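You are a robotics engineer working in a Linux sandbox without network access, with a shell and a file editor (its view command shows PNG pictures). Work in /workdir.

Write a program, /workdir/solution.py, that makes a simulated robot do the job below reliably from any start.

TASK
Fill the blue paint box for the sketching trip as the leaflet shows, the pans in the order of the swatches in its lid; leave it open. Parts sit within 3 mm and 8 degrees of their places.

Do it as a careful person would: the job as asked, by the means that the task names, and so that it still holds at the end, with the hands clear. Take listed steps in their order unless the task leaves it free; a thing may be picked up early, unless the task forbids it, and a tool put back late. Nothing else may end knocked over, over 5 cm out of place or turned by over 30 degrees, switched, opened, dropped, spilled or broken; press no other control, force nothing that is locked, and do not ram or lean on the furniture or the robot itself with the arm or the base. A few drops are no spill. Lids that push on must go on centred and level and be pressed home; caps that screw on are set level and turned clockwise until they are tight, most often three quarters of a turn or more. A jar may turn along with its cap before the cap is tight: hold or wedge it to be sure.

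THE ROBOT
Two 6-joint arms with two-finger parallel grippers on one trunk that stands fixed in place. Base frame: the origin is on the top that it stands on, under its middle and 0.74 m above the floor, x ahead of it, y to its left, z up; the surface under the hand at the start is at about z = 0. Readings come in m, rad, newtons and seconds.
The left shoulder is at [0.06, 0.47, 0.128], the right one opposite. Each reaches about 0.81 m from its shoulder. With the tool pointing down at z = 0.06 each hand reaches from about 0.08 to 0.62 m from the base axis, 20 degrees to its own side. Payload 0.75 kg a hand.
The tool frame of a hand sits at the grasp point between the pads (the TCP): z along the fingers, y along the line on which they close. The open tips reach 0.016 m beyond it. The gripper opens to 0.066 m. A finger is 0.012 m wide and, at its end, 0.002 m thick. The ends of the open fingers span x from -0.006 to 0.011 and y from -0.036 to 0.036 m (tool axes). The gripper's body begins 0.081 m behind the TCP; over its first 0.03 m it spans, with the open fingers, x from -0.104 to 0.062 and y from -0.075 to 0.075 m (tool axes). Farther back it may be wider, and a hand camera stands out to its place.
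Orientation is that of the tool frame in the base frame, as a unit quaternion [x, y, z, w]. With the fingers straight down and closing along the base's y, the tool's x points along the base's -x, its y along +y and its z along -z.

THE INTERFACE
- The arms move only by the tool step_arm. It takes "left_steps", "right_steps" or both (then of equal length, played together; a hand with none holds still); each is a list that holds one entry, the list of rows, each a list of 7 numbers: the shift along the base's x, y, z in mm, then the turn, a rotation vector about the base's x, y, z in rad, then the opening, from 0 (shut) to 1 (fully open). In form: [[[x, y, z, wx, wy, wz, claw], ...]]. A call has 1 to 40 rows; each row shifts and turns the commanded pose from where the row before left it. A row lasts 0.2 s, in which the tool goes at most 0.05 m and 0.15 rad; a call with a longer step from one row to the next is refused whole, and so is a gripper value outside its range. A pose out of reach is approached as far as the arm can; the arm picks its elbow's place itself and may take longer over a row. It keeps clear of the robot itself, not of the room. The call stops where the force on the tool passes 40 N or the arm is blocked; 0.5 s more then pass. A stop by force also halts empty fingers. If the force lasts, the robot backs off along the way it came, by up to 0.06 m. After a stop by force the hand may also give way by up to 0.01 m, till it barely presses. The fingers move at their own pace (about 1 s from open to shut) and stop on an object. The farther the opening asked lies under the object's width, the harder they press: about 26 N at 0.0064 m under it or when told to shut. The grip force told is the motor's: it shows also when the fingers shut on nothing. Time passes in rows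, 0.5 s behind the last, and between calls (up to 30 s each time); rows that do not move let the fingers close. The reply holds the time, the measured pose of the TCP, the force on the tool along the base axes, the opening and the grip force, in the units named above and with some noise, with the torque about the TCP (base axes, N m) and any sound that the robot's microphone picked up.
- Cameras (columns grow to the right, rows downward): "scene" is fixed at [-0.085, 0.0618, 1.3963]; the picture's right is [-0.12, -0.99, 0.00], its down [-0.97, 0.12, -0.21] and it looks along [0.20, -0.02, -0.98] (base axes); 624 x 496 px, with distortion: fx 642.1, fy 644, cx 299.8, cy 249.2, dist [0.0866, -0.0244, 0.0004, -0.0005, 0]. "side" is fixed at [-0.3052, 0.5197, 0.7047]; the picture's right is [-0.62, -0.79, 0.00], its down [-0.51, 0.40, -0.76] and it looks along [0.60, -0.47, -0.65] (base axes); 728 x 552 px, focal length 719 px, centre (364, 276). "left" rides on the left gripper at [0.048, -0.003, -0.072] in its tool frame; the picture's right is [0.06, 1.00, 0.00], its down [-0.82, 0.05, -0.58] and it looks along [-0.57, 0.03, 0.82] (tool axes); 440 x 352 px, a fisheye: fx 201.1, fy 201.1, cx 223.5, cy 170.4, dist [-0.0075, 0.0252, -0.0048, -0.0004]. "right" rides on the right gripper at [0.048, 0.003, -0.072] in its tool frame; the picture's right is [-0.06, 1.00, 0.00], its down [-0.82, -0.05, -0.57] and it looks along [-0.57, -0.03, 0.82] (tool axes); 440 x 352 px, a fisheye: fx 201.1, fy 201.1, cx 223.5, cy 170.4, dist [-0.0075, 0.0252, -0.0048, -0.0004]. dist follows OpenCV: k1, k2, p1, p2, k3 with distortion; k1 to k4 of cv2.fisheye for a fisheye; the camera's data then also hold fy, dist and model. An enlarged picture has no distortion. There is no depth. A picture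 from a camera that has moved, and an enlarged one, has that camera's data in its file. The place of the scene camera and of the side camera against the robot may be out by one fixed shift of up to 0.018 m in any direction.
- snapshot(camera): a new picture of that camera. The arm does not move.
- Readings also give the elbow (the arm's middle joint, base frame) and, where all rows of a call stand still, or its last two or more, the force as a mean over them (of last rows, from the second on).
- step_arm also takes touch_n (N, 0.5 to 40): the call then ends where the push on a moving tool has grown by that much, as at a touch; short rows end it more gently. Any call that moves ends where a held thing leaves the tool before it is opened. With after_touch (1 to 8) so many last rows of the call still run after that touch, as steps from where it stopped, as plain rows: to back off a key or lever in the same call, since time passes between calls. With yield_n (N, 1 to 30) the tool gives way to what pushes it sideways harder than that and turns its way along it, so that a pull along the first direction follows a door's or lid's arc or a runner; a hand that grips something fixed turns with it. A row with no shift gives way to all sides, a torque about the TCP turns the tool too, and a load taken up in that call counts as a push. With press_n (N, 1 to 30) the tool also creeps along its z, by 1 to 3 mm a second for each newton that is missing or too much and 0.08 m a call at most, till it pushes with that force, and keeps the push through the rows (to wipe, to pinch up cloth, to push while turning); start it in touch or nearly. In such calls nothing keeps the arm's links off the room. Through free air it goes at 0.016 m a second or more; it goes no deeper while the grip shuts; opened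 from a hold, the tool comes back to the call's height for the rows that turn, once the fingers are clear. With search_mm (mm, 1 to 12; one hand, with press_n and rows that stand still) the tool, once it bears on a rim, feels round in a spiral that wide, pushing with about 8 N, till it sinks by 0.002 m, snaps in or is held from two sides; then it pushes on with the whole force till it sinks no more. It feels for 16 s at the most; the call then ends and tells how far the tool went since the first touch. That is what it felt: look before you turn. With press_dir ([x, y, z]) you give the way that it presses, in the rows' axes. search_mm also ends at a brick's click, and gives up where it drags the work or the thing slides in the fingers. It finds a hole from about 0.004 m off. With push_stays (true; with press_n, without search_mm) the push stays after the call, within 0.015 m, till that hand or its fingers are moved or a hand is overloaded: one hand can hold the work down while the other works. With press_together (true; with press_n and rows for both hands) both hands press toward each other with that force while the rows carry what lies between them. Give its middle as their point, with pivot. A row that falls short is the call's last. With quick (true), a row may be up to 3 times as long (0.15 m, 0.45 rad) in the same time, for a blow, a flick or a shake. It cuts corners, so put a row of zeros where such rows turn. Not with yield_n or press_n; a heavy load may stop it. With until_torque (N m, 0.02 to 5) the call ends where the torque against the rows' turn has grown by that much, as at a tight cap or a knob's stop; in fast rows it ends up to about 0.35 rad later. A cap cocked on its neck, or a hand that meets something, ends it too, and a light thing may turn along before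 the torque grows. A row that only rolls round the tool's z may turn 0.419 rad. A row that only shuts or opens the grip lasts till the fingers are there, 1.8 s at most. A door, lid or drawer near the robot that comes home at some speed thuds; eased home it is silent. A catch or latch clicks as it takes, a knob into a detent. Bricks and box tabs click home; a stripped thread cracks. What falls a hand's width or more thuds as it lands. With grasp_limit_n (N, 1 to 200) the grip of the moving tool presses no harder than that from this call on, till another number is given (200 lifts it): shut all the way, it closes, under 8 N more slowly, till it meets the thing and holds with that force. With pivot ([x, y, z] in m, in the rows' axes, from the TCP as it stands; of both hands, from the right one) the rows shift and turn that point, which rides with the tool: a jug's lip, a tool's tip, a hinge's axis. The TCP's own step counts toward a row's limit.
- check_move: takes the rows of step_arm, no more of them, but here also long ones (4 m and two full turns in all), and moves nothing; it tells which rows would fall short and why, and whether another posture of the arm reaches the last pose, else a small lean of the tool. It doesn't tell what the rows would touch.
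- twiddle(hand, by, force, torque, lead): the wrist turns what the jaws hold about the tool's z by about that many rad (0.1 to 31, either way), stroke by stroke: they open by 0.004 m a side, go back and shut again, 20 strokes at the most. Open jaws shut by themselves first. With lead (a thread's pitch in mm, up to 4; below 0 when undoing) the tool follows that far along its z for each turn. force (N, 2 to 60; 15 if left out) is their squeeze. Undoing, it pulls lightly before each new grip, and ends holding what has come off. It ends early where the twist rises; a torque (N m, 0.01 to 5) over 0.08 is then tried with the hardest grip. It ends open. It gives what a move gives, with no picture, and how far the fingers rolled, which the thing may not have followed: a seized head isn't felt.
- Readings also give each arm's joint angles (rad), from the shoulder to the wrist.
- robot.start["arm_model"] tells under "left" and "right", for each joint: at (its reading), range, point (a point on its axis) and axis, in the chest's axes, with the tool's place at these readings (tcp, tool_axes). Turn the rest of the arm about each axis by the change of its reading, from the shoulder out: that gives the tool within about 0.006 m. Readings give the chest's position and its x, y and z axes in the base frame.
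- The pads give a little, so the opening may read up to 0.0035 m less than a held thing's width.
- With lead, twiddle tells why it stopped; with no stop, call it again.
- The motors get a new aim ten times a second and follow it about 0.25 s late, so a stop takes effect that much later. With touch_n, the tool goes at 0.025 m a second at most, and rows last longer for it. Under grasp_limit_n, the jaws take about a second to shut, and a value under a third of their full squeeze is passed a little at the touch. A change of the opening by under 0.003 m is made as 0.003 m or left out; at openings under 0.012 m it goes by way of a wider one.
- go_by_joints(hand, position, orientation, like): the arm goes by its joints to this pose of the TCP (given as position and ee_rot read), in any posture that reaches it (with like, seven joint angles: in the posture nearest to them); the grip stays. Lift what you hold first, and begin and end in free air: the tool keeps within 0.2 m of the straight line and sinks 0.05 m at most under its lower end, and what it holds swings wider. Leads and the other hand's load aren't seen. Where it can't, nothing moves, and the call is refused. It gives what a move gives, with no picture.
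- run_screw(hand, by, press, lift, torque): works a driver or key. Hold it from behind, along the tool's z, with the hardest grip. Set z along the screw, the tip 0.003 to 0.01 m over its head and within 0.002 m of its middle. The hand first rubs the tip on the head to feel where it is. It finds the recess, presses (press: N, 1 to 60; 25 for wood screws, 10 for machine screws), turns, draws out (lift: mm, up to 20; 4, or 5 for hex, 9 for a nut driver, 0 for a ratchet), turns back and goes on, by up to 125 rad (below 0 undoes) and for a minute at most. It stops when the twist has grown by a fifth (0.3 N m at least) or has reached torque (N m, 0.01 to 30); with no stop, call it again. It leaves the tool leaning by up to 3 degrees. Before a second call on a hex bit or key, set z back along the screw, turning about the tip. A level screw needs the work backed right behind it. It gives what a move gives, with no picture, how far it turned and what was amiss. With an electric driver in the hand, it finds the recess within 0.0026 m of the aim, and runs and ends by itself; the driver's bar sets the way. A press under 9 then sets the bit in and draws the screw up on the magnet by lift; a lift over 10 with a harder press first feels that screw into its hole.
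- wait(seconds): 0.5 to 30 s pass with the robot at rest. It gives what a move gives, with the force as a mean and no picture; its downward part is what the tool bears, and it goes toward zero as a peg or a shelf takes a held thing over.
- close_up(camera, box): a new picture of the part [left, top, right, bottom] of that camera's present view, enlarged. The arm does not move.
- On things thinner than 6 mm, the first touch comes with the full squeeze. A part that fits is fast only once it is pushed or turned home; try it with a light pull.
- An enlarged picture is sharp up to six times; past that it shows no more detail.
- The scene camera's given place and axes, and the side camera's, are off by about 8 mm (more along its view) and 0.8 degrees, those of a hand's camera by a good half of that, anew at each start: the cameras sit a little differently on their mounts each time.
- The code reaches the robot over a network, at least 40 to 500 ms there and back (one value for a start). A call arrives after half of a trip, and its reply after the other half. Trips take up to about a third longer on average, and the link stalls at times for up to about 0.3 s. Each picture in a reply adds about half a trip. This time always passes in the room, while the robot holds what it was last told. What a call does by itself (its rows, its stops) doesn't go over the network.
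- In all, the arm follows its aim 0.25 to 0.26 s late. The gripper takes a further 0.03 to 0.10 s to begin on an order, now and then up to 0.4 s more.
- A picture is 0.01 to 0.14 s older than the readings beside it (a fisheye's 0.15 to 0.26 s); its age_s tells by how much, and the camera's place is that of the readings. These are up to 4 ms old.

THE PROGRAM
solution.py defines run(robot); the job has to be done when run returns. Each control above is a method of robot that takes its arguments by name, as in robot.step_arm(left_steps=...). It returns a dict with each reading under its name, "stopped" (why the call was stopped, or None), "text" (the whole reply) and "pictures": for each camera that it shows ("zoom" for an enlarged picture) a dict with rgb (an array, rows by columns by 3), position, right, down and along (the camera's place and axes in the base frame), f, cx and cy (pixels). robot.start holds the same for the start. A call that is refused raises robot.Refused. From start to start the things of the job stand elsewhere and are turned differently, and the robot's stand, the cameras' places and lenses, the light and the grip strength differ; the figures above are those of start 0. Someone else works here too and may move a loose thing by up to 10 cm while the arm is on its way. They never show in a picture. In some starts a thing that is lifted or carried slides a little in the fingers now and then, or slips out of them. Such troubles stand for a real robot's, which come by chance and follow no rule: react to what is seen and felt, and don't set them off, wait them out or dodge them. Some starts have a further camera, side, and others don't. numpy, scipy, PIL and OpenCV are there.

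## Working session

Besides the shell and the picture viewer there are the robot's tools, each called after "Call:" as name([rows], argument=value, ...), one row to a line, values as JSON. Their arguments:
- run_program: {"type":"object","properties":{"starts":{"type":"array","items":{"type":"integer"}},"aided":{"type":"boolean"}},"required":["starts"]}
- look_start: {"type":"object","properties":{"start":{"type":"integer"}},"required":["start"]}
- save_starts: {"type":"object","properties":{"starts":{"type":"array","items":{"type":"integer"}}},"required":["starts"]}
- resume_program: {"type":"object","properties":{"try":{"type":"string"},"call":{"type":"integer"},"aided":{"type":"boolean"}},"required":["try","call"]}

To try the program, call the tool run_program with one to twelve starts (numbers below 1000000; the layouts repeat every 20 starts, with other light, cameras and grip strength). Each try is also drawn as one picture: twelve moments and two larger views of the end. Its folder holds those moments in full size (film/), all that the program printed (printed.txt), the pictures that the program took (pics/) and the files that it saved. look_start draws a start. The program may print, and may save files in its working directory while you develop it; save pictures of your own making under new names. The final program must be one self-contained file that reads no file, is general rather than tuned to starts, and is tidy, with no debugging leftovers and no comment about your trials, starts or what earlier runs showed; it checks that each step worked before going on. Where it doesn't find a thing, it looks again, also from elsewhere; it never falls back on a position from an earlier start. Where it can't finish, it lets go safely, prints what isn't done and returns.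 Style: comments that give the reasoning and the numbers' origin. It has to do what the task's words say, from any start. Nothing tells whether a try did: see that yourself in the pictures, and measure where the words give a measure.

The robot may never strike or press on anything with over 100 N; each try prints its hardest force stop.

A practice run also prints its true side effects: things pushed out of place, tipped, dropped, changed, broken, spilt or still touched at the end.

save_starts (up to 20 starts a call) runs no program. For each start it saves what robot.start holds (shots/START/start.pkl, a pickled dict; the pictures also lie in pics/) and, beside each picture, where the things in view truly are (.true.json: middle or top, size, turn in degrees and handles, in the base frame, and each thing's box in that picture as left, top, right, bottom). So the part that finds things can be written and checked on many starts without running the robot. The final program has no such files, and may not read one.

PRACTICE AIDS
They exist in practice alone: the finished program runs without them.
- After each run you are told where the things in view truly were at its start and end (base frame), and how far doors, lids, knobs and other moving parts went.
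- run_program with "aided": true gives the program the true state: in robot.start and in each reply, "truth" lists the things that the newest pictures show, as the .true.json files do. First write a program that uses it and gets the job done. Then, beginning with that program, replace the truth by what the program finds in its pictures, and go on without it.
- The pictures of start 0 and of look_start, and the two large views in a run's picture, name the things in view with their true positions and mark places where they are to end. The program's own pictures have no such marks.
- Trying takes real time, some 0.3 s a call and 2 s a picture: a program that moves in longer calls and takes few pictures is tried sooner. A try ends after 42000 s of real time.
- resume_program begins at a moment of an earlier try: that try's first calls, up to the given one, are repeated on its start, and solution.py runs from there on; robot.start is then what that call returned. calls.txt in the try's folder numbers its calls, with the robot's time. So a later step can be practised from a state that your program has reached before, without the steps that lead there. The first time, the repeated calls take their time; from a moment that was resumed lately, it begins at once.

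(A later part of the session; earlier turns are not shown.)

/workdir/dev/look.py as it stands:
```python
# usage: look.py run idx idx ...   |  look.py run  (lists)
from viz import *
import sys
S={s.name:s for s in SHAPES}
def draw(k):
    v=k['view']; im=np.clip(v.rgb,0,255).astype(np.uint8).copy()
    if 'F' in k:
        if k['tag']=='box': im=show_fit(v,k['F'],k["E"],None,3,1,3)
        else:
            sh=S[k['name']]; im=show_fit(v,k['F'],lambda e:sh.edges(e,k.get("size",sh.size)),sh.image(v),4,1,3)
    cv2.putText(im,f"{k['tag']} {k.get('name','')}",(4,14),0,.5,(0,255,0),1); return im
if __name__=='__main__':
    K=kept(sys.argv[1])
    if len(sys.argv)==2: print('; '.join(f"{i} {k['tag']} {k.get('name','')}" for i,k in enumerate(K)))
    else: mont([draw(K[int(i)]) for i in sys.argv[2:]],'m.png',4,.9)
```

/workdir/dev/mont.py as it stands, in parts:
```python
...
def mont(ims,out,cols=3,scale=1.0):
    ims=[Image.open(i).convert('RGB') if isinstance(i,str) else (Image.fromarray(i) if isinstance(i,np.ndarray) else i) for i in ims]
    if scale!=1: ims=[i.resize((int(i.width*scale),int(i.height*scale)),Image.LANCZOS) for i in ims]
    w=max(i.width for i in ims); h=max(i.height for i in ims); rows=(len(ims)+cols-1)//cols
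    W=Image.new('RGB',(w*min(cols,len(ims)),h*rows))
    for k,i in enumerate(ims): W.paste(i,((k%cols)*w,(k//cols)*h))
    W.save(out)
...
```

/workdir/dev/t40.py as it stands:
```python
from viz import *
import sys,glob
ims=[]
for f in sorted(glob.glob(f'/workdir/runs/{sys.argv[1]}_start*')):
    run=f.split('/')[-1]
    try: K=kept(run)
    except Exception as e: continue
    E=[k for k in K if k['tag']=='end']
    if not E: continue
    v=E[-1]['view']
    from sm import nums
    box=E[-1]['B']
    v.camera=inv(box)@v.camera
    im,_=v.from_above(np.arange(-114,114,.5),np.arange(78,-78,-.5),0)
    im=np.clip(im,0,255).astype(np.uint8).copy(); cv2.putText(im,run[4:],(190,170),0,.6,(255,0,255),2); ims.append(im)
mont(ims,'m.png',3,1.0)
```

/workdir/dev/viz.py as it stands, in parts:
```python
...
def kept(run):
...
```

Call:
run_program(starts=[20,21,22,23,24,25,26,27,28,29,30,31])

```text
start 20: the program ran to its end; ended at 858 s after 601 calls; force stops 0; side effects: none; picture: runs/022_start20/film.png
truly, at the start (base frame, m): blue paint box middle [0.314, -0.035, 0.008], turned -89.0 degrees; large yellow paint pan middle [0.189, 0.063, 0.006], turned 73.0 degrees; large orange paint pan middle [0.147, 0.331, 0.006], turned 47.0 degrees; large red paint pan middle [0.251, 0.278, 0.006], turned 68.0 degrees; large pink paint pan middle [0.085, 0.253, 0.006], turned -174.0 degrees; large purple paint pan middle [0.363, 0.329, 0.006], turned 67.0 degrees; large blue paint pan middle [0.368, 0.249, 0.006], turned -129.0 degrees; large teal paint pan middle [0.278, 0.156, 0.006], turned 118.0 degrees; large green paint pan middle [0.279, 0.221, 0.006], turned 80.0 degrees; large beige paint pan middle [0.058, 0.138, 0.006], turned 64.0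 degrees; large brown paint pan middle [0.464, 0.144, 0.006], turned -142.0 degrees; large grey paint pan middle [0.413, 0.291, 0.006], turned -94.0 degrees; large black paint pan middle [0.392, 0.146, 0.006], turned 129.0 degrees; little water cup middle [0.146, -0.07, 0.011], turned 39.0 degrees; little water cup middle [0.43, -0.362, 0.011], turned 175.0 degrees; blotting block middle [0.216, -0.277, 0.01], turned -99.0 degrees
truly, at the end (base frame, m): blue paint box middle [0.313, -0.035, 0.008], turned -89.0 degrees; large yellow paint pan middle [0.363, 0.056, 0.018], turned -90.0 degrees; large orange paint pan middle [0.362, 0.031, 0.018], turned -89.0 degrees; large red paint pan middle [0.363, 0.008, 0.018], turned -89.0 degrees; large pink paint pan middle [0.364, -0.016, 0.018], turned -89.0 degrees; large purple paint pan middle [0.364, -0.04, 0.018], turned 90.0 degrees; large blue paint pan middle [0.364, -0.064, 0.018], turned -90.0 degrees; large teal paint pan middle [0.315, 0.055, 0.018], turned -89.0 degrees; large green paint pan middle [0.315, 0.031, 0.018], turned -89.0 degrees; large beige paint pan middle [0.315, 0.007, 0.018], turned 91.0 degrees; large brown paint pan middle [0.316, -0.017, 0.018], turned 91.0 degrees; large grey paint pan middle [0.316, -0.041, 0.018], turned -89.0 degrees; large black paint pan middle [0.316, -0.065, 0.018], turned -90.0 degrees; little water cup middle [0.319, -0.115, 0.017], turned 12.0 degrees; little water cup middle [0.363, -0.114, 0.017], turned 85.0 degrees; blotting block middle [0.266, -0.09, 0.018], turned 91.0 degrees
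The paint box is filled.

start 21: the program ran to its end; ended at 859 s after 593 calls; force stops 0; side effects: none; picture: runs/022_start21/film.png
truly, at the start (base frame, m): blue paint box middle [0.26, 0.01, 0.008], turned -90.0 degrees; large yellow paint pan middle [0.327, 0.333, 0.006], turned -136.0 degrees; large orange paint pan middle [0.25, 0.341, 0.006], turned 18.0 degrees; large red paint pan middle [0.229, 0.405, 0.006], turned 113.0 degrees; large pink paint pan middle [0.318, 0.193, 0.006], turned -74.0 degrees; large purple paint pan middle [0.107, 0.153, 0.006], turned 1.0 degrees; large blue paint pan middle [0.176, 0.376, 0.006], turned -157.0 degrees; large teal paint pan middle [0.273, 0.259, 0.006], turned 37.0 degrees; large green paint pan middle [0.124, 0.054, 0.006], turned 149.0 degrees; large beige paint pan middle [0.409, 0.16, 0.006], turned -15.0 degrees; large brown paint pan middle [0.434, 0.223, 0.006], turned -83.0 degrees; large grey paint pan middle [0.451, 0.303, 0.006], turned -38.0 degrees; large black paint pan middle [0.171, 0.17, 0.006], turned 59.0 degrees; little water cup middle [0.254, -0.298, 0.011], turned 44.0 degrees; little water cup middle [0.339, -0.258, 0.011], turned -120.0 degrees; blotting block middle [0.043, -0.227, 0.01], turned -108.0 degrees
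truly, at the end (base frame, m): blue paint box middle [0.26, 0.011, 0.008], turned -90.0 degrees; large yellow paint pan middle [0.309, 0.101, 0.018], turned 90.0 degrees; large orange paint pan middle [0.31, 0.077, 0.018], turned -90.0 degrees; large red paint pan middle [0.31, 0.053, 0.018], turned -90.0 degrees; large pink paint pan middle [0.31, 0.029, 0.018], turned 90.0 degrees; large purple paint pan middle [0.31, 0.005, 0.018], turned -90.0 degrees; large blue paint pan middle [0.31, -0.019, 0.018], turned -90.0 degrees; large teal paint pan middle [0.262, 0.101, 0.018], turned -90.0 degrees; large green paint pan middle [0.262, 0.077, 0.018], turned -90.0 degrees; large beige paint pan middle [0.261, 0.053, 0.018], turned 90.0 degrees; large brown paint pan middle [0.262, 0.029, 0.018], turned 90.0 degrees; large grey paint pan middle [0.262, 0.004, 0.018], turned -90.0 degrees; large black paint pan middle [0.262, -0.019, 0.018], turned -90.0 degrees; little water cup middle [0.309, -0.07, 0.017], turned -45.0 degrees; little water cup middle [0.265, -0.07, 0.017], turned -150.0 degrees; blotting block middle [0.213, -0.044, 0.018], turned -90.0 degrees
The paint box is filled.

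start 22: the program ran to its end; ended at 1164 s after 649 calls; force stops 0; side effects: none; picture: runs/022_start22/film.png
truly, at the start (base frame, m): blue paint box middle [0.319, -0.024, 0.008], turned -90.0 degrees; large yellow paint pan middle [0.274, 0.19, 0.006], turned 109.0 degrees; large orange paint pan middle [0.183, 0.025, 0.006], turned 116.0 degrees; large red paint pan middle [0.206, 0.106, 0.006], turned 75.0 degrees; large pink paint pan middle [0.354, 0.26, 0.006], turned 119.0 degrees; large purple paint pan middle [0.469, 0.181, 0.006], turned -90.0 degrees; large blue paint pan middle [0.509, 0.292, 0.006], turned 70.0 degrees; large teal paint pan middle [0.422, 0.127, 0.006], turned -6.0 degrees; large green paint pan middle [0.061, 0.227, 0.006], turned 82.0 degrees; large beige paint pan middle [0.346, 0.169, 0.006], turned -173.0 degrees; large brown paint pan middle [0.147, 0.208, 0.006], turned 180.0 degrees; large grey paint pan middle [0.394, 0.327, 0.006], turned 100.0 degrees; large black paint pan middle [0.268, 0.129, 0.006], turned 167.0 degrees; little water cup middle [0.412, -0.415, 0.011], turned -87.0 degrees; little water cup middle [0.414, -0.183, 0.011], turned -97.0 degrees; blotting block middle [0.111, -0.056, 0.01], turned -169.0 degrees
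truly, at the end (base frame, m): blue paint box middle [0.318, -0.017, 0.008], turned -90.0 degrees; large yellow paint pan middle [0.367, 0.073, 0.018], turned -90.0 degrees; large orange paint pan middle [0.368, 0.049, 0.018], turned -90.0 degrees; large red paint pan middle [0.368, 0.025, 0.018], turned -90.0 degrees; large pink paint pan middle [0.367, 0.001, 0.018], turned 90.0 degrees; large purple paint pan middle [0.367, -0.022, 0.018], turned -90.0 degrees; large blue paint pan middle [0.368, -0.047, 0.018], turned 91.0 degrees; large teal paint pan middle [0.319, 0.073, 0.018], turned 90.0 degrees; large green paint pan middle [0.319, 0.049, 0.018], turned -90.0 degrees; large beige paint pan middle [0.32, 0.025, 0.018], turned 90.0 degrees; large brown paint pan middle [0.32, 0.001, 0.018], turned 90.0 degrees; large grey paint pan middle [0.32, -0.022, 0.018], turned 90.0 degrees; large black paint pan middle [0.32, -0.046, 0.018], turned 90.0 degrees; little water cup middle [0.367, -0.096, 0.017], turned -176.0 degrees; little water cup middle [0.322, -0.097, 0.017], turned -129.0 degrees; blotting block middle [0.271, -0.071, 0.018], turned -90.0 degrees
paint pan 2: it isn't where it was seen
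The paint box is filled.

start 23: the program ran to its end; ended at 1037 s after 651 calls; force stops 0; side effects: none; picture: runs/022_start23/film.png
truly, at the start (base frame, m): blue paint box middle [0.31, 0.042, 0.008], turned -89.0 degrees; large yellow paint pan middle [0.248, -0.123, 0.006], turned 30.0 degrees; large orange paint pan middle [0.308, 0.362, 0.006], turned 64.0 degrees; large red paint pan middle [0.235, 0.225, 0.006], turned -135.0 degrees; large pink paint pan middle [0.292, 0.434, 0.006], turned -178.0 degrees; large purple paint pan middle [0.389, 0.214, 0.006], turned -55.0 degrees; large blue paint pan middle [0.456, 0.207, 0.006], turned -22.0 degrees; large teal paint pan middle [0.422, 0.295, 0.006], turned 85.0 degrees; large green paint pan middle [0.491, 0.365, 0.006], turned 63.0 degrees; large beige paint pan middle [0.362, 0.505, 0.006], turned 48.0 degrees; large brown paint pan middle [0.399, 0.454, 0.006], turned -141.0 degrees; large grey paint pan middle [0.303, 0.308, 0.006], turned -28.0 degrees; large black paint pan middle [0.192, 0.075, 0.006], turned -155.0 degrees; little water cup middle [0.087, -0.122, 0.011], turned -71.0 degrees; little water cup middle [0.11, -0.001, 0.011], turned 38.0 degrees; blotting block middle [0.411, -0.115, 0.01], turned -69.0 degrees
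truly, at the end (base frame, m): blue paint box middle [0.31, 0.043, 0.008], turned -89.0 degrees; large yellow paint pan middle [0.359, 0.134, 0.018], turned -89.0 degrees; large orange paint pan middle [0.36, 0.11, 0.018], turned -89.0 degrees; large red paint pan middle [0.36, 0.086, 0.018], turned 91.0 degrees; large pink paint pan middle [0.36, 0.062, 0.018], turned 90.0 degrees; large purple paint pan middle [0.361, 0.038, 0.018], turned 90.0 degrees; large blue paint pan middle [0.361, 0.014, 0.018], turned 90.0 degrees; large teal paint pan middle [0.311, 0.133, 0.018], turned -89.0 degrees; large green paint pan middle [0.312, 0.109, 0.018], turned -89.0 degrees; large beige paint pan middle [0.312, 0.085, 0.018], turned -89.0 degrees; large brown paint pan middle [0.313, 0.061, 0.018], turned 91.0 degrees; large grey paint pan middle [0.313, 0.037, 0.018], turned 90.0 degrees; large black paint pan middle [0.313, 0.013, 0.018], turned 91.0 degrees; little water cup middle [0.36, -0.036, 0.017], turned -162.0 degrees; little water cup middle [0.316, -0.036, 0.017], turned -171.0 degrees; blotting block middle [0.264, -0.012, 0.018], turned 91.0 degrees
The paint box is filled.

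start 24: the program ran to its end; ended at 1070 s after 607 calls; force stops 0; side effects: none; picture: runs/022_start24/film.png
truly, at the start (base frame, m): blue paint box middle [0.31, -0.04, 0.008], turned -90.0 degrees; large yellow paint pan middle [0.391, 0.127, 0.006], turned 63.0 degrees; large orange paint pan middle [0.494, 0.149, 0.006], turned -106.0 degrees; large red paint pan middle [0.083, 0.111, 0.006], turned 67.0 degrees; large pink paint pan middle [0.551, 0.215, 0.006], turned 155.0 degrees; large purple paint pan middle [0.375, 0.412, 0.006], turned -124.0 degrees; large blue paint pan middle [0.426, 0.235, 0.006], turned 114.0 degrees; large teal paint pan middle [0.126, 0.329, 0.006], turned -126.0 degrees; large green paint pan middle [0.366, 0.216, 0.006], turned -144.0 degrees; large beige paint pan middle [0.302, 0.22, 0.006], turned -140.0 degrees; large brown paint pan middle [0.272, 0.318, 0.006], turned 54.0 degrees; large grey paint pan middle [0.173, 0.042, 0.006], turned 170.0 degrees; large black paint pan middle [0.323, 0.31, 0.006], turned -159.0 degrees; little water cup middle [0.461, -0.209, 0.011], turned -51.0 degrees; little water cup middle [0.09, -0.074, 0.011], turned -86.0 degrees; blotting block middle [0.359, -0.38, 0.01], turned -40.0 degrees
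truly, at the end (base frame, m): blue paint box middle [0.311, -0.038, 0.008], turned -90.0 degrees; large yellow paint pan middle [0.361, 0.052, 0.018], turned -90.0 degrees; large orange paint pan middle [0.361, 0.028, 0.018], turned 90.0 degrees; large red paint pan middle [0.361, 0.004, 0.018], turned 90.0 degrees; large pink paint pan middle [0.361, -0.02, 0.018], turned 90.0 degrees; large purple paint pan middle [0.361, -0.044, 0.018], turned -90.0 degrees; large blue paint pan middle [0.361, -0.068, 0.018], turned 90.0 degrees; large teal paint pan middle [0.313, 0.053, 0.018], turned 90.0 degrees; large green paint pan middle [0.313, 0.029, 0.018], turned 90.0 degrees; large beige paint pan middle [0.313, 0.005, 0.018], turned 90.0 degrees; large brown paint pan middle [0.313, -0.02, 0.018], turned 90.0 degrees; large grey paint pan middle [0.313, -0.044, 0.018], turned -90.0 degrees; large black paint pan middle [0.313, -0.068, 0.018], turned -90.0 degrees; little water cup middle [0.359, -0.118, 0.017], turned -140.0 degrees; little water cup middle [0.314, -0.117, 0.017], turned -86.0 degrees; blotting block middle [0.263, -0.092, 0.018], turned 90.0 degrees
The paint box is filled.

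start 25: the program ran to its end; ended at 1151 s after 628 calls; force stops 1, the hardest at 44 N; side effects: none; picture: runs/022_start25/film.png
truly, at the start (base frame, m): blue paint box middle [0.26, 0.01, 0.008], turned -90.0 degrees; large yellow paint pan middle [0.102, 0.286, 0.006], turned 145.0 degrees; large orange paint pan middle [0.245, 0.227, 0.006], turned -74.0 degrees; large red paint pan middle [0.299, 0.389, 0.006], turned 37.0 degrees; large pink paint pan middle [0.359, 0.205, 0.006], turned 141.0 degrees; large purple paint pan middle [0.143, -0.025, 0.006], turned -12.0 degrees; large blue paint pan middle [0.06, 0.067, 0.006], turned 6.0 degrees; large teal paint pan middle [0.223, 0.36, 0.006], turned 5.0 degrees; large green paint pan middle [0.297, 0.26, 0.006], turned 167.0 degrees; large beige paint pan middle [0.456, 0.167, 0.006], turned -21.0 degrees; large brown paint pan middle [0.214, 0.311, 0.006], turned -159.0 degrees; large grey paint pan middle [0.268, 0.174, 0.006], turned 158.0 degrees; large black paint pan middle [0.108, 0.083, 0.006], turned 140.0 degrees; little water cup middle [0.289, -0.345, 0.011], turned 0.0 degrees; little water cup middle [0.108, -0.102, 0.011], turned 95.0 degrees; blotting block middle [0.341, -0.147, 0.01], turned -102.0 degrees
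truly, at the end (base frame, m): blue paint box middle [0.26, 0.014, 0.008], turned -90.0 degrees; large yellow paint pan middle [0.311, 0.104, 0.018], turned -90.0 degrees; large orange paint pan middle [0.311, 0.08, 0.018], turned 89.0 degrees; large red paint pan middle [0.311, 0.056, 0.018], turned -90.0 degrees; large pink paint pan middle [0.311, 0.033, 0.018], turned 90.0 degrees; large purple paint pan middle [0.311, 0.008, 0.018], turned 90.0 degrees; large blue paint pan middle [0.311, -0.016, 0.018], turned 90.0 degrees; large teal paint pan middle [0.263, 0.104, 0.018], turned -90.0 degrees; large green paint pan middle [0.263, 0.08, 0.018], turned -90.0 degrees; large beige paint pan middle [0.263, 0.056, 0.018], turned 90.0 degrees; large brown paint pan middle [0.262, 0.033, 0.018], turned 90.0 degrees; large grey paint pan middle [0.263, 0.009, 0.018], turned -90.0 degrees; large black paint pan middle [0.262, -0.015, 0.018], turned -90.0 degrees; little water cup middle [0.308, -0.066, 0.017], turned -93.0 degrees; little water cup middle [0.265, -0.066, 0.017], turned 64.0 degrees; blotting block middle [0.213, -0.039, 0.018], turned -90.0 degrees
paint pan 2: the right arm was stopped: stopped in row 3 (right hand): the force on the tool passed its limit at 44 N (the readings are from after the stop); the commanded pose is now the measured one
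The paint box is filled.

start 26: the program ran to its end; ended at 1052 s after 611 calls; force stops 0; side effects: none; picture: runs/022_start26/film.png
truly, at the start (base frame, m): blue paint box middle [0.279, -0.047, 0.008], turned -88.0 degrees; large yellow paint pan middle [0.382, 0.244, 0.006], turned 118.0 degrees; large orange paint pan middle [0.148, 0.174, 0.006], turned -10.0 degrees; large red paint pan middle [0.435, 0.14, 0.006], turned -77.0 degrees; large pink paint pan middle [0.366, 0.131, 0.006], turned 46.0 degrees; large purple paint pan middle [0.137, 0.241, 0.006], turned -149.0 degrees; large blue paint pan middle [0.197, 0.105, 0.006], turned -27.0 degrees; large teal paint pan middle [0.144, 0.296, 0.006], turned -35.0 degrees; large green paint pan middle [0.258, 0.364, 0.006], turned -51.0 degrees; large beige paint pan middle [0.485, 0.176, 0.006], turned 66.0 degrees; large brown paint pan middle [0.315, 0.207, 0.006], turned 52.0 degrees; large grey paint pan middle [0.252, 0.163, 0.006], turned -33.0 degrees; large black paint pan middle [0.313, 0.291, 0.006], turned 90.0 degrees; little water cup middle [0.21, -0.329, 0.011], turned 94.0 degrees; little water cup middle [0.128, -0.34, 0.011], turned 81.0 degrees; blotting block middle [0.102, -0.173, 0.01], turned -3.0 degrees
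truly, at the end (base frame, m): blue paint box middle [0.278, -0.047, 0.008], turned -88.0 degrees; large yellow paint pan middle [0.325, 0.044, 0.018], turned -88.0 degrees; large orange paint pan middle [0.326, 0.021, 0.018], turned 92.0 degrees; large red paint pan middle [0.327, -0.003, 0.018], turned 92.0 degrees; large pink paint pan middle [0.328, -0.028, 0.018], turned 92.0 degrees; large purple paint pan middle [0.328, -0.052, 0.018], turned -88.0 degrees; large blue paint pan middle [0.329, -0.075, 0.018], turned 92.0 degrees; large teal paint pan middle [0.277, 0.042, 0.018], turned -88.0 degrees; large green paint pan middle [0.278, 0.018, 0.018], turned -88.0 degrees; large beige paint pan middle [0.279, -0.005, 0.018], turned -88.0 degrees; large brown paint pan middle [0.28, -0.029, 0.018], turned -88.0 degrees; large grey paint pan middle [0.281, -0.053, 0.018], turned 92.0 degrees; large black paint pan middle [0.282, -0.077, 0.018], turned -88.0 degrees; little water cup middle [0.329, -0.125, 0.017], turned 8.0 degrees; little water cup middle [0.285, -0.127, 0.017], turned 25.0 degrees; blotting block middle [0.233, -0.104, 0.018], turned 92.0 degrees
paint pan 1: it isn't where it was seen
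The paint box is filled.

start 27: the program ran to its end; ended at 903 s after 605 calls; force stops 0; side effects: none; picture: runs/022_start27/film.png
truly, at the start (base frame, m): blue paint box middle [0.31, -0.04, 0.008], turned -90.0 degrees; large yellow paint pan middle [0.339, 0.208, 0.006], turned -136.0 degrees; large orange paint pan middle [0.486, 0.236, 0.006], turned 42.0 degrees; large red paint pan middle [0.564, 0.262, 0.006], turned 14.0 degrees; large pink paint pan middle [0.335, 0.13, 0.006], turned -154.0 degrees; large purple paint pan middle [0.439, 0.113, 0.006], turned -43.0 degrees; large blue paint pan middle [0.445, 0.172, 0.006], turned -23.0 degrees; large teal paint pan middle [0.458, 0.302, 0.006], turned -101.0 degrees; large green paint pan middle [0.29, 0.259, 0.006], turned -132.0 degrees; large beige paint pan middle [0.136, 0.032, 0.006], turned 3.0 degrees; large brown paint pan middle [0.172, -0.038, 0.006], turned -108.0 degrees; large grey paint pan middle [0.226, 0.257, 0.006], turned -153.0 degrees; large black paint pan middle [0.398, 0.366, 0.006], turned 101.0 degrees; little water cup middle [0.247, -0.281, 0.011], turned 17.0 degrees; little water cup middle [0.48, -0.227, 0.011], turned 113.0 degrees; blotting block middle [0.516, -0.35, 0.01], turned -48.0 degrees
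truly, at the end (base frame, m): blue paint box middle [0.31, -0.038, 0.008], turned -90.0 degrees; large yellow paint pan middle [0.36, 0.052, 0.018], turned 89.0 degrees; large orange paint pan middle [0.36, 0.027, 0.018], turned -90.0 degrees; large red paint pan middle [0.36, 0.003, 0.018], turned -91.0 degrees; large pink paint pan middle [0.36, -0.021, 0.018], turned -90.0 degrees; large purple paint pan middle [0.36, -0.045, 0.018], turned -90.0 degrees; large blue paint pan middle [0.36, -0.068, 0.018], turned -90.0 degrees; large teal paint pan middle [0.312, 0.052, 0.018], turned 89.0 degrees; large green paint pan middle [0.312, 0.028, 0.018], turned 90.0 degrees; large beige paint pan middle [0.312, 0.004, 0.018], turned 90.0 degrees; large brown paint pan middle [0.312, -0.02, 0.018], turned -90.0 degrees; large grey paint pan middle [0.312, -0.044, 0.018], turned -90.0 degrees; large black paint pan middle [0.311, -0.068, 0.018], turned 89.0 degrees; little water cup middle [0.357, -0.118, 0.017], turned -75.0 degrees; little water cup middle [0.314, -0.119, 0.017], turned 23.0 degrees; blotting block middle [0.262, -0.092, 0.018], turned 90.0 degrees
The paint box is filled.

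start 28: the program ran to its end; ended at 921 s after 622 calls; force stops 0; side effects: none; picture: runs/022_start28/film.png
truly, at the start (base frame, m): blue paint box middle [0.26, -0.04, 0.008], turned -90.0 degrees; large yellow paint pan middle [0.141, 0.069, 0.006], turned -178.0 degrees; large orange paint pan middle [0.098, 0.283, 0.006], turned -74.0 degrees; large red paint pan middle [0.149, 0.271, 0.006], turned -105.0 degrees; large pink paint pan middle [0.279, 0.22, 0.006], turned -3.0 degrees; large purple paint pan middle [0.244, 0.281, 0.006], turned -84.0 degrees; large blue paint pan middle [0.45, 0.224, 0.006], turned 161.0 degrees; large teal paint pan middle [0.289, 0.142, 0.006], turned 95.0 degrees; large green paint pan middle [0.219, 0.224, 0.006], turned 150.0 degrees; large beige paint pan middle [0.092, 0.002, 0.006], turned -55.0 degrees; large brown paint pan middle [0.426, 0.108, 0.006], turned -57.0 degrees; large grey paint pan middle [0.372, 0.113, 0.006], turned 147.0 degrees; large black paint pan middle [0.397, 0.272, 0.006], turned 134.0 degrees; little water cup middle [0.056, -0.31, 0.011], turned 173.0 degrees; little water cup middle [0.405, -0.358, 0.011], turned 118.0 degrees; blotting block middle [0.448, -0.455, 0.01], turned -171.0 degrees
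truly, at the end (base frame, m): blue paint box middle [0.26, -0.039, 0.008], turned -90.0 degrees; large yellow paint pan middle [0.31, 0.051, 0.018], turned 90.0 degrees; large orange paint pan middle [0.31, 0.027, 0.018], turned 90.0 degrees; large red paint pan middle [0.31, 0.003, 0.018], turned 90.0 degrees; large pink paint pan middle [0.31, -0.021, 0.018], turned -90.0 degrees; large purple paint pan middle [0.31, -0.045, 0.018], turned -90.0 degrees; large blue paint pan middle [0.31, -0.069, 0.018], turned 90.0 degrees; large teal paint pan middle [0.262, 0.051, 0.018], turned -90.0 degrees; large green paint pan middle [0.262, 0.027, 0.018], turned -90.0 degrees; large beige paint pan middle [0.262, 0.003, 0.018], turned -90.0 degrees; large brown paint pan middle [0.262, -0.021, 0.018], turned -90.0 degrees; large grey paint pan middle [0.262, -0.045, 0.018], turned -90.0 degrees; large black paint pan middle [0.262, -0.069, 0.018], turned 90.0 degrees; little water cup middle [0.264, -0.118, 0.017], turned 136.0 degrees; little water cup middle [0.309, -0.118, 0.017], turned 28.0 degrees; blotting block middle [0.212, -0.094, 0.018], turned -90.0 degrees
water cup 2: it isn't where it was seen
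The paint box is filled.

start 29: the program ran to its end; ended at 1064 s after 612 calls; force stops 0; side effects: none; picture: runs/022_start29/film.png
truly, at the start (base frame, m): blue paint box middle [0.31, -0.04, 0.008], turned -90.0 degrees; large yellow paint pan middle [0.32, 0.141, 0.006], turned 61.0 degrees; large orange paint pan middle [0.165, 0.013, 0.006], turned 158.0 degrees; large red paint pan middle [0.568, 0.246, 0.006], turned -63.0 degrees; large pink paint pan middle [0.326, 0.424, 0.006], turned -56.0 degrees; large purple paint pan middle [0.436, 0.151, 0.006], turned 77.0 degrees; large blue paint pan middle [0.497, 0.163, 0.006], turned -128.0 degrees; large teal paint pan middle [0.093, 0.103, 0.006], turned 104.0 degrees; large green paint pan middle [0.312, 0.345, 0.006], turned 136.0 degrees; large beige paint pan middle [0.302, 0.209, 0.006], turned -104.0 degrees; large brown paint pan middle [0.254, 0.175, 0.006], turned -15.0 degrees; large grey paint pan middle [0.159, 0.1, 0.006], turned 132.0 degrees; large black paint pan middle [0.294, 0.282, 0.006], turned 74.0 degrees; little water cup middle [0.113, -0.27, 0.011], turned 76.0 degrees; little water cup middle [0.146, -0.203, 0.011], turned 106.0 degrees; blotting block middle [0.368, -0.358, 0.01], turned 13.0 degrees
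truly, at the end (base frame, m): blue paint box middle [0.309, -0.039, 0.008], turned -90.0 degrees; large yellow paint pan middle [0.359, 0.051, 0.018], turned -90.0 degrees; large orange paint pan middle [0.359, 0.027, 0.018], turned -90.0 degrees; large red paint pan middle [0.359, 0.003, 0.018], turned -90.0 degrees; large pink paint pan middle [0.359, -0.021, 0.018], turned -90.0 degrees; large purple paint pan middle [0.359, -0.045, 0.018], turned 90.0 degrees; large blue paint pan middle [0.359, -0.069, 0.018], turned 89.0 degrees; large teal paint pan middle [0.31, 0.051, 0.018], turned -90.0 degrees; large green paint pan middle [0.311, 0.027, 0.018], turned -90.0 degrees; large beige paint pan middle [0.311, 0.003, 0.018], turned 90.0 degrees; large brown paint pan middle [0.311, -0.021, 0.018], turned 90.0 degrees; large grey paint pan middle [0.311, -0.045, 0.018], turned 90.0 degrees; large black paint pan middle [0.311, -0.069, 0.018], turned -90.0 degrees; little water cup middle [0.357, -0.118, 0.017], turned -14.0 degrees; little water cup middle [0.313, -0.119, 0.017], turned 75.0 degrees; blotting block middle [0.262, -0.093, 0.018], turned -90.0 degrees
The paint box is filled.

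start 30: the program ran to its end; ended at 1229 s after 647 calls; force stops 0; side effects: none; picture: runs/022_start30/film.png
truly, at the start (base frame, m): blue paint box middle [0.312, -0.056, 0.008], turned -91.0 degrees; large yellow paint pan middle [0.304, 0.175, 0.006], turned -159.0 degrees; large orange paint pan middle [0.203, 0.381, 0.006], turned 59.0 degrees; large red paint pan middle [0.408, 0.214, 0.006], turned 75.0 degrees; large pink paint pan middle [0.141, -0.077, 0.006], turned 24.0 degrees; large purple paint pan middle [0.165, 0.044, 0.006], turned -125.0 degrees; large blue paint pan middle [0.412, 0.157, 0.006], turned 110.0 degrees; large teal paint pan middle [0.227, 0.095, 0.006], turned -110.0 degrees; large green paint pan middle [0.303, 0.228, 0.006], turned -133.0 degrees; large beige paint pan middle [0.234, 0.21, 0.006], turned 70.0 degrees; large brown paint pan middle [0.356, 0.318, 0.006], turned -113.0 degrees; large grey paint pan middle [0.267, 0.323, 0.006], turned -162.0 degrees; large black paint pan middle [0.145, 0.215, 0.006], turned -94.0 degrees; little water cup middle [0.274, -0.426, 0.011], turned -108.0 degrees; little water cup middle [0.185, -0.143, 0.011], turned 91.0 degrees; blotting block middle [0.402, -0.229, 0.01], turned 133.0 degrees
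truly, at the end (base frame, m): blue paint box middle [0.31, -0.057, 0.008], turned -91.0 degrees; large yellow paint pan middle [0.362, 0.032, 0.018], turned 89.0 degrees; large orange paint pan middle [0.361, 0.008, 0.018], turned -91.0 degrees; large red paint pan middle [0.362, -0.016, 0.018], turned 89.0 degrees; large pink paint pan middle [0.361, -0.04, 0.018], turned -91.0 degrees; large purple paint pan middle [0.361, -0.064, 0.018], turned 89.0 degrees; large blue paint pan middle [0.36, -0.088, 0.018], turned -92.0 degrees; large teal paint pan middle [0.314, 0.033, 0.018], turned 89.0 degrees; large green paint pan middle [0.314, 0.009, 0.018], turned 89.0 degrees; large beige paint pan middle [0.314, -0.015, 0.018], turned -91.0 degrees; large brown paint pan middle [0.313, -0.039, 0.018], turned -91.0 degrees; large grey paint pan middle [0.313, -0.063, 0.018], turned -91.0 degrees; large black paint pan middle [0.312, -0.087, 0.018], turned 89.0 degrees; little water cup middle [0.357, -0.138, 0.017], turned 163.0 degrees; little water cup middle [0.314, -0.137, 0.017], turned 65.0 degrees; blotting block middle [0.262, -0.111, 0.018], turned -91.0 degrees
paint pan 1: it isn't where it was seen
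The paint box is filled.

start 31: the program ran to its end; ended at 1078 s after 673 calls; force stops 0; side effects: none; picture: runs/022_start31/film.png
truly, at the start (base frame, m): blue paint box middle [0.31, 0.06, 0.008], turned -90.0 degrees; large yellow paint pan middle [0.253, 0.333, 0.006], turned 174.0 degrees; large orange paint pan middle [0.333, 0.248, 0.006], turned 103.0 degrees; large red paint pan middle [0.475, 0.26, 0.006], turned -93.0 degrees; large pink paint pan middle [0.25, 0.283, 0.006], turned -49.0 degrees; large purple paint pan middle [0.181, 0.156, 0.006], turned 65.0 degrees; large blue paint pan middle [0.333, 0.375, 0.006], turned -27.0 degrees; large teal paint pan middle [0.128, 0.202, 0.006], turned 111.0 degrees; large green paint pan middle [0.468, 0.38, 0.006], turned -25.0 degrees; large beige paint pan middle [0.249, 0.215, 0.006], turned 179.0 degrees; large brown paint pan middle [0.473, 0.187, 0.006], turned 159.0 degrees; large grey paint pan middle [0.4, 0.249, 0.006], turned 81.0 degrees; large black paint pan middle [0.426, 0.206, 0.006], turned -7.0 degrees; little water cup middle [0.506, -0.221, 0.011], turned 91.0 degrees; little water cup middle [0.251, -0.272, 0.011], turned 5.0 degrees; blotting block middle [0.227, -0.096, 0.01], turned 99.0 degrees
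truly, at the end (base frame, m): blue paint box middle [0.304, 0.07, 0.008], turned -88.0 degrees; large yellow paint pan middle [0.351, 0.161, 0.018], turned 92.0 degrees; large orange paint pan middle [0.352, 0.137, 0.018], turned -88.0 degrees; large red paint pan middle [0.352, 0.113, 0.018], turned 92.0 degrees; large pink paint pan middle [0.354, 0.09, 0.018], turned 92.0 degrees; large purple paint pan middle [0.355, 0.066, 0.018], turned -88.0 degrees; large blue paint pan middle [0.356, 0.041, 0.018], turned 92.0 degrees; large teal paint pan middle [0.302, 0.16, 0.018], turned -88.0 degrees; large green paint pan middle [0.303, 0.136, 0.018], turned 92.0 degrees; large beige paint pan middle [0.305, 0.112, 0.018], turned 92.0 degrees; large brown paint pan middle [0.306, 0.088, 0.018], turned -88.0 degrees; large grey paint pan middle [0.307, 0.064, 0.018], turned -88.0 degrees; large black paint pan middle [0.308, 0.04, 0.018], turned 92.0 degrees; little water cup middle [0.355, -0.009, 0.017], turned 3.0 degrees; little water cup middle [0.312, -0.01, 0.017], turned -22.0 degrees; blotting block middle [0.259, 0.013, 0.018], turned -88.0 degrees
paint pan 1: it isn't where it was seen
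paint pan 10: it lies where no hand can take it
The paint box is filled.
```

```bash
cd /workdir/dev; python3 t57.py 022 | cut -c1-200 | tail -70; python3 t40.py 022
```

```text
paint 144 / 151 slides [ 1 84 31 18 17] ok by slides [0, 80, 30, 17] push [0.3 1.1 4.1]
water 24 / 24 slides [ 0 23  1] ok by slides [0, 23, 1, 0] push [0.2 0.9 1.6]
blotting 12 / 12 slides [ 0 10  2] ok by slides [0, 10, 2, 0] push [0.3 0.5 0.8]
eraser 12 / 12 slides [ 0 11  1] ok by slides [0, 11, 1, 0] push [1.1 1.6 1.8]
pen 12 / 12 slides [ 0 12] ok by slides [0, 12, 0, 0] push [0. 0. 0.]
brush 12 / 12 slides [ 0 12] ok by slides [0, 12, 0, 0] push [0. 0. 0.]
```

View /workdir/dev/m.png

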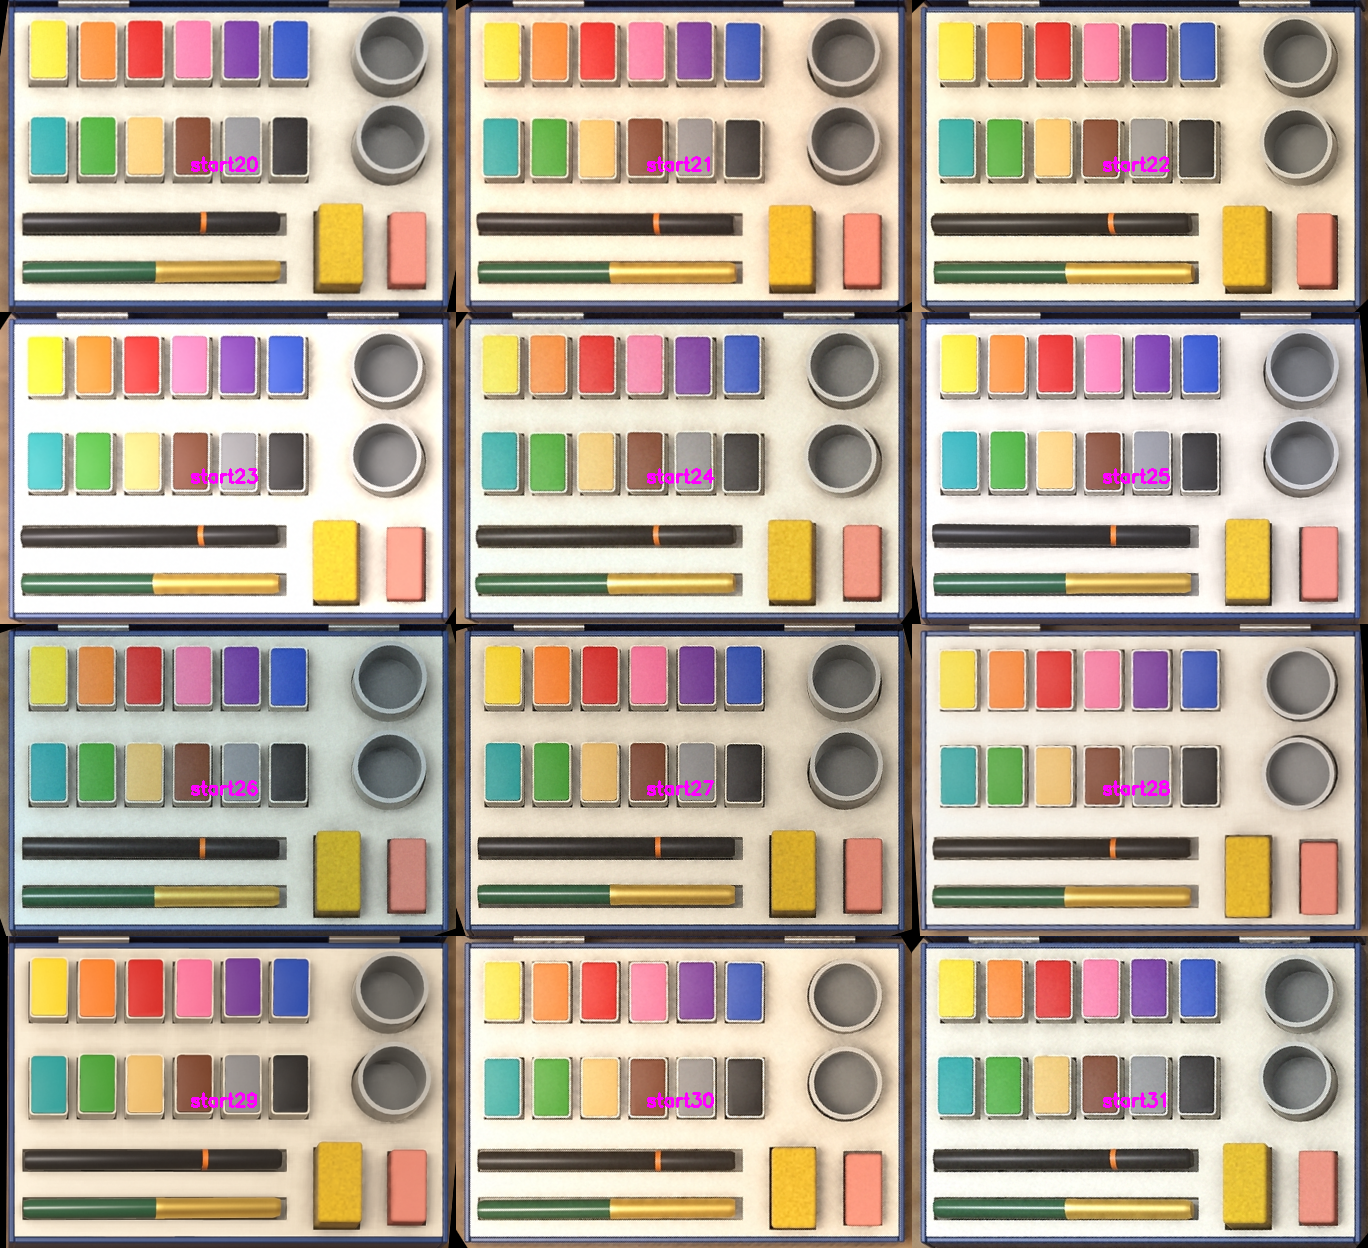

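```bash
cd /workdir; awk '/^paint pan 2$/,/^paint pan 3$/' runs/022_start25/notes.txt | grep -v "   find " | cut -c1-150; echo; awk '/^paint pan 10$/,/^paint pan 11$/' runs/022_start31/notes.txt | grep -v "   find [^p]"| cut -c1-150; grep -h "in place \(pen\|brush\)" runs/022*/notes.txt | awk '{printf "%s ",$5}'
```

```text
paint pan 2
   match paint pan 2 [0.4  0.47 0.24 0.56 0.06 0.6  0.23 0.2  0.09 0.03 0.57 0.36 0.13] 9
   plan left 1.96  [ 0.   -0.    6.3   0.   -0.    3.14]
   inspect 1.0 90 [-0.07 -0.15  0.56 -0.01 -0.08  1.38]
   match paint pan 2 [0.4  0.47 0.24 0.56 0.06 0.6  0.23 0.2  0.09 0.08 0.57 0.36 0.13] 4
paint pan 2
   match paint pan 2 [0.4  0.47 0.24 0.56 0.06 0.6  0.23 0.2  0.09 0.08 0.57 0.36 0.13] 4
   plan right 1.76  [ 0.   -0.    8.01 -0.55  0.    3.09]
   inspect 0.68 61 [-2.12 -0.51 -0.56 -0.01  0.   -2.25]
   match paint pan 2 [0.4  0.47 0.24 0.56 0.03 0.6  0.23 0.2  0.09 0.08 0.57 0.36 0.13] 4
TROUBLE the right arm was stopped: stopped in row 3 (right hand): the force on the tool passed its limit at 44 N (the readings are from after the stop
paint pan 2
find_box 1.0 1119 [247.13  13.19  17.    -0.    -0.    -1.59]
   match paint pan 2 [0.4  0.47 0.24 0.09 0.55 0.6  0.23 0.2  0.03 0.58 0.36 0.13] 8
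   plan left 1.96  [ 0.   -0.    6.3   0.   -0.    3.14]
   inspect 1.0 90 [ 0.14 -0.06  0.43  0.02 -0.19  1.32]
   match paint pan 2 [0.4  0.47 0.24 0.09 0.55 0.6  0.23 0.2  0.07 0.58 0.36 0.13] 8
   take miss [1.21 0.06 0.93]
   grip 29.2
   way 1.0 0 (-1, 1)
   hold 1.0 90 [-0.11 -0.2   0.39 -0.39 -0.19  0.28] 29.2
   box 0.98 504 [ 0.06 -0.48 -0.03 -0.05 -0.03 -0.04]
      above [-1.7  -2.98] 2.5 8.2 yaw 0.06 tip 11.4
      dip [-2.01 -2.44] -1.9 3.7 yaw -0.03 tip 6.9
      slide [-0.57 -0.44] -3.7 0.8 yaw -0.39 tip 4.6
      slide [-0.67 -0.44] -3.9 0.1 yaw -0.56 tip 4.2
      slide [-0.76 -0.41] -3.8 -0.2 yaw -0.81 tip 4.1
      slide [-0.76 -0.47] -3.7 -0.4 yaw -0.98 tip 4.0
      level [1.62 1.21] -2.1 -1.8 yaw -0.63 tip 4.2
      home [1.77 0.93] -4.9 -4.6 yaw -0.55 tip 1.4
   hold 1.0 90 [-0.55 -0.28  0.33 -0.13  0.2  -0.02] 29.2
      check [1.77 0.89] -4.8 -4.6 yaw -0.49 tip 1.4
   box 0.95 465 [-2.26  0.47 -0.03 -0.1   0.    0.05]
   seated 1.0 0 [-0.05  0.19  0.34 -0.25 -0.37 -0.52] 359.2
paint pan 3

paint pan 10
   match paint pan 10 [0.01 0.13 0.11] 0
TROUBLE it lies where no hand can take it
paint pan 10
find_box 0.99 794 [306.67  65.69  16.99  -0.    -0.    -1.54]
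   find pen 0.44 [-163.6  280. ] -91 [58. 48. 39.]
   find pen 0.52 [-165.2  345.6] -91 [57. 50. 45.]
   find pen 0.57 [ 319.6 -158.4] -105 [93. 72. 62.]
   find pan 0.75 [429.2 200.8] 170 [77. 71. 63.]
   find pan 0.62 [403.6 243.2] 83 [162. 151. 137.]
   find pan 0.79 [474.  197.6] 155 [149.  94.  69.]
   match paint pan 10 [0.14 0.11 0.03] 2
   plan left -0.27 inf [-0.    0.    7.17  0.14 -0.14  1.57]
   inspect 1.0 90 [0.05 0.27 0.72 0.71 0.04 0.52]
   match paint pan 10 [0.14 0.11 0.04] 2
   take miss [-1.11  1.16 -1.68]
   take miss [ 0.07 -1.51  0.88]
   grip 18.0
   way -0.25 0 (-1, 1)
   plan left 1.96  [ 0.   0.   6.3 -0.   0.   0. ]
paint pan 10
   match paint pan 10 [0.14 0.11 0.03] 2
   plan left 1.96  [ 0.   0.   6.3 -0.   0.   0. ]
   inspect 1.0 90 [-0.42 -1.44  0.35  0.13  0.43 -0.47]
   match paint pan 10 [0.14 0.11 0.02] 2
   take miss [-0.2  -0.57  1.88]
   take miss [ 0.53  0.45 -0.33]
   grip 29.0
   way 1.0 0 (-1, 1)
   hold 0.98 88 [ 0.04  0.26  0.26  0.01 -0.07 -0.47] 29.0
   box 0.94 357 [ 0.11  0.22 -0.06 -0.    0.03  0.06]
      above [-0.84 -2.62] 3.2 8.8 yaw -0.03 tip 11.1
      again [-1.62 -1.91] 1.8 7.3 yaw 0.0 tip 9.6
      dip [-5.08 -4.76] -0.9 5.0 yaw 0.14 tip 7.2
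      dip [-3.27 -3.63] -1.8 3.7 yaw -0.19 tip 6.0
      slide [1.09 0.47] -2.3 2.0 yaw -0.28 tip 5.0
      level [1.   0.66] -4.1 -4.0 yaw -0.2 tip 0.9
   hold 1.0 90 [ 0.57 -0.27 -0.16  0.07  0.2   0.11] 29.0
      check [1.07 0.68] -4.2 -3.9 yaw -0.21 tip 0.9
   box 0.99 435 [ 0.04 -0.15 -0.4  -0.03 -0.02 -0.01]
   seated 1.0 0 [-0.46  0.52  0.39  0.15  0.37 -0.04] 717.5
paint pan 11
-1.75 -2.0 -1.75 -2.0 -2.0 -1.75 -2.0 -1.75 -2.25 -1.0 -2.25 -1.0 -1.75 -2.0 -1.75 -2.0 -1.75 -2.25 -2.0 -2.5 -2.0 -2.25 -2.0 -2.25 -1.75 -2.0 -1.75 -2.0 -1.75 -2.0 -1.75 -2.0 -2.0 -2.5 -2.0 -2.5 -1.0 -1.75 -1.0 -1.75 -1.75 -2.0 -1.75 -2.0 -1.25 -1.5 -1.25 -1.5 
```

```bash
cd /workdir/dev; python3 look.py 022_start25 | cut -c1-330; python3 look.py 022_start31 | tr ';' '\n' | grep -n -A2 "trouble" | tr '\n' ' '; cat > t63.py <<'E'
from look import *
a=kept('022_start25'); b=kept('022_start31')
i=[j for j,k in enumerate(a) if k['tag']=='trouble scene'][0]
j=[j for j,k in enumerate(b) if k['tag']=='trouble scene'][-1]
mont([draw(k) for k in (a[i-2],a[i-1],b[j],b[j+1])],'m.png',4,.9)
E
python3 t63.py; grep -m30 "find pan" ../runs/022_start25/notes.txt | head -14
```

```text
0 trouble scene ; 1 inspect pan; 2 hold pan; 3 box paint pan 1; 4 hold pan; 5 seated pan; 6 box paint pan 1; 7 inspect pan; 8 inspect pan; 9 trouble scene ; 10 inspect pan; 11 hold pan; 12 box paint pan 2; 13 hold pan; 14 seated pan; 15 box paint pan 2; 16 inspect pan; 17 hold pan; 18 box paint pan 3; 19 hold pan; 20 seated pan;
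1:0 trouble scene  2- 1 inspect pan 3: 2 trouble scene  4- 3 inspect pan 5- 4 hold pan -- 61: 60 trouble scene  62- 61 inspect pan 63- 62 inspect pan    find pan 0.9 [129.2 -19.2] 165 [153.  91. 178.]
   find pan 0.89 [47.6 73.6] 5 [ 90. 110. 179.]
   find pan 0.83 [96.4 88.8] 139 [89. 82. 73.]
   find pan 0.9 [ 94. 292.] 145 [249. 227.  81.]
   find pan 0.94 [216.4 363.2] 5 [ 69. 167. 149.]
   find pan 0.41 [ 230.8 -598.4] 93 [270. 137.  24.]
   find pan 0.55 [ 246.  -543.2] 93 [ 61. 122. 210.]
   find pan 0.59 [258. 176.] 155 [175. 167. 155.]
   find pan 0.81 [350.  206.4] 139 [268. 138. 165.]
   find pan 0.85 [206.8 315.2] 21 [147.  92.  69.]
   find pan 0.89 [236.4 230.4] 103 [267. 164.  83.]
   find pan 0.86 [288.4 262.4] 165 [101. 183.  77.]
   find pan 0.84 [293.2 391.2] 36 [236.  64.  57.]
   find pan 0.64 [446.  165.6] 155 [279. 224. 131.]
```

View /workdir/dev/m.png

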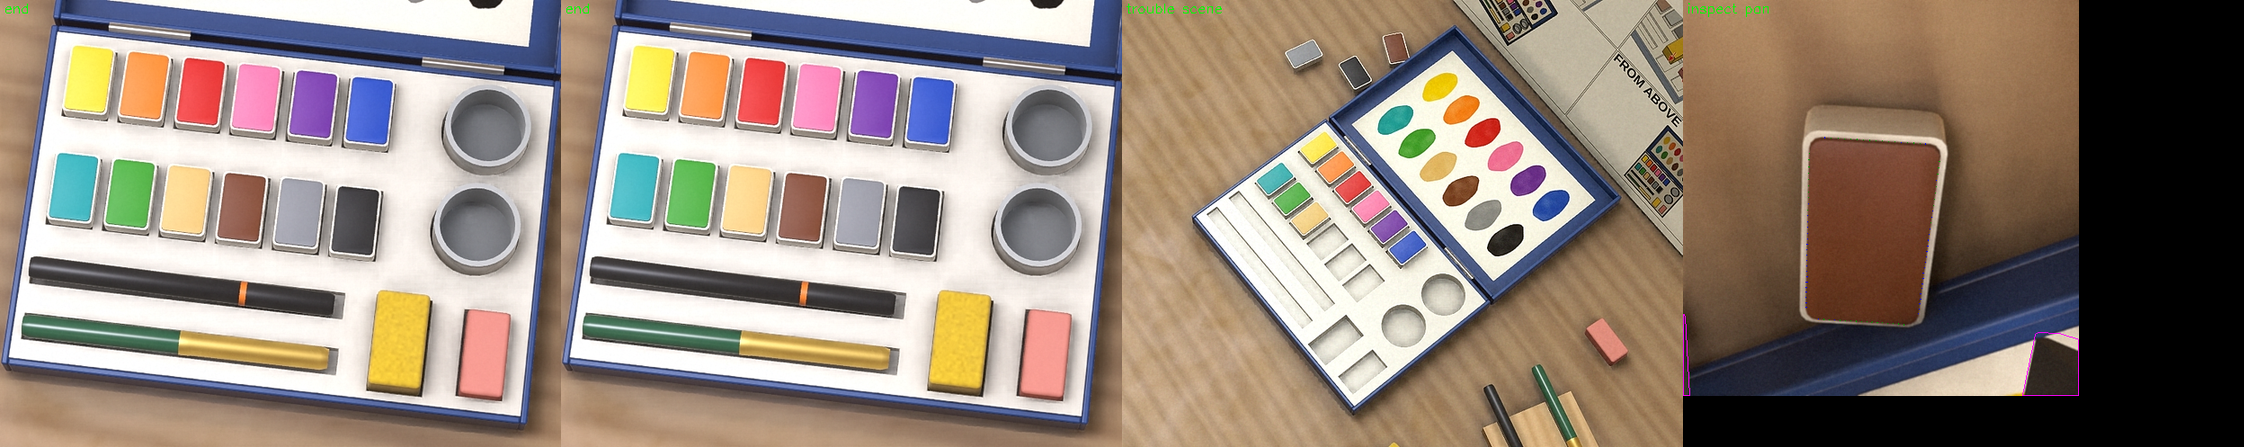

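```bash
cd /workdir/dev; cat > t63.py <<'E'
from look import *
import glob
a=kept('022_start25')
f=sorted(glob.glob('../runs/022_start25/pics/*scene.png'))[1]
mont([draw(k) for k in (a[7],a[8])]+[cv2.imread(f)[...,::-1].copy()],'m.png',3,1)
E
python3 t63.py
```

```text
(no output)
```

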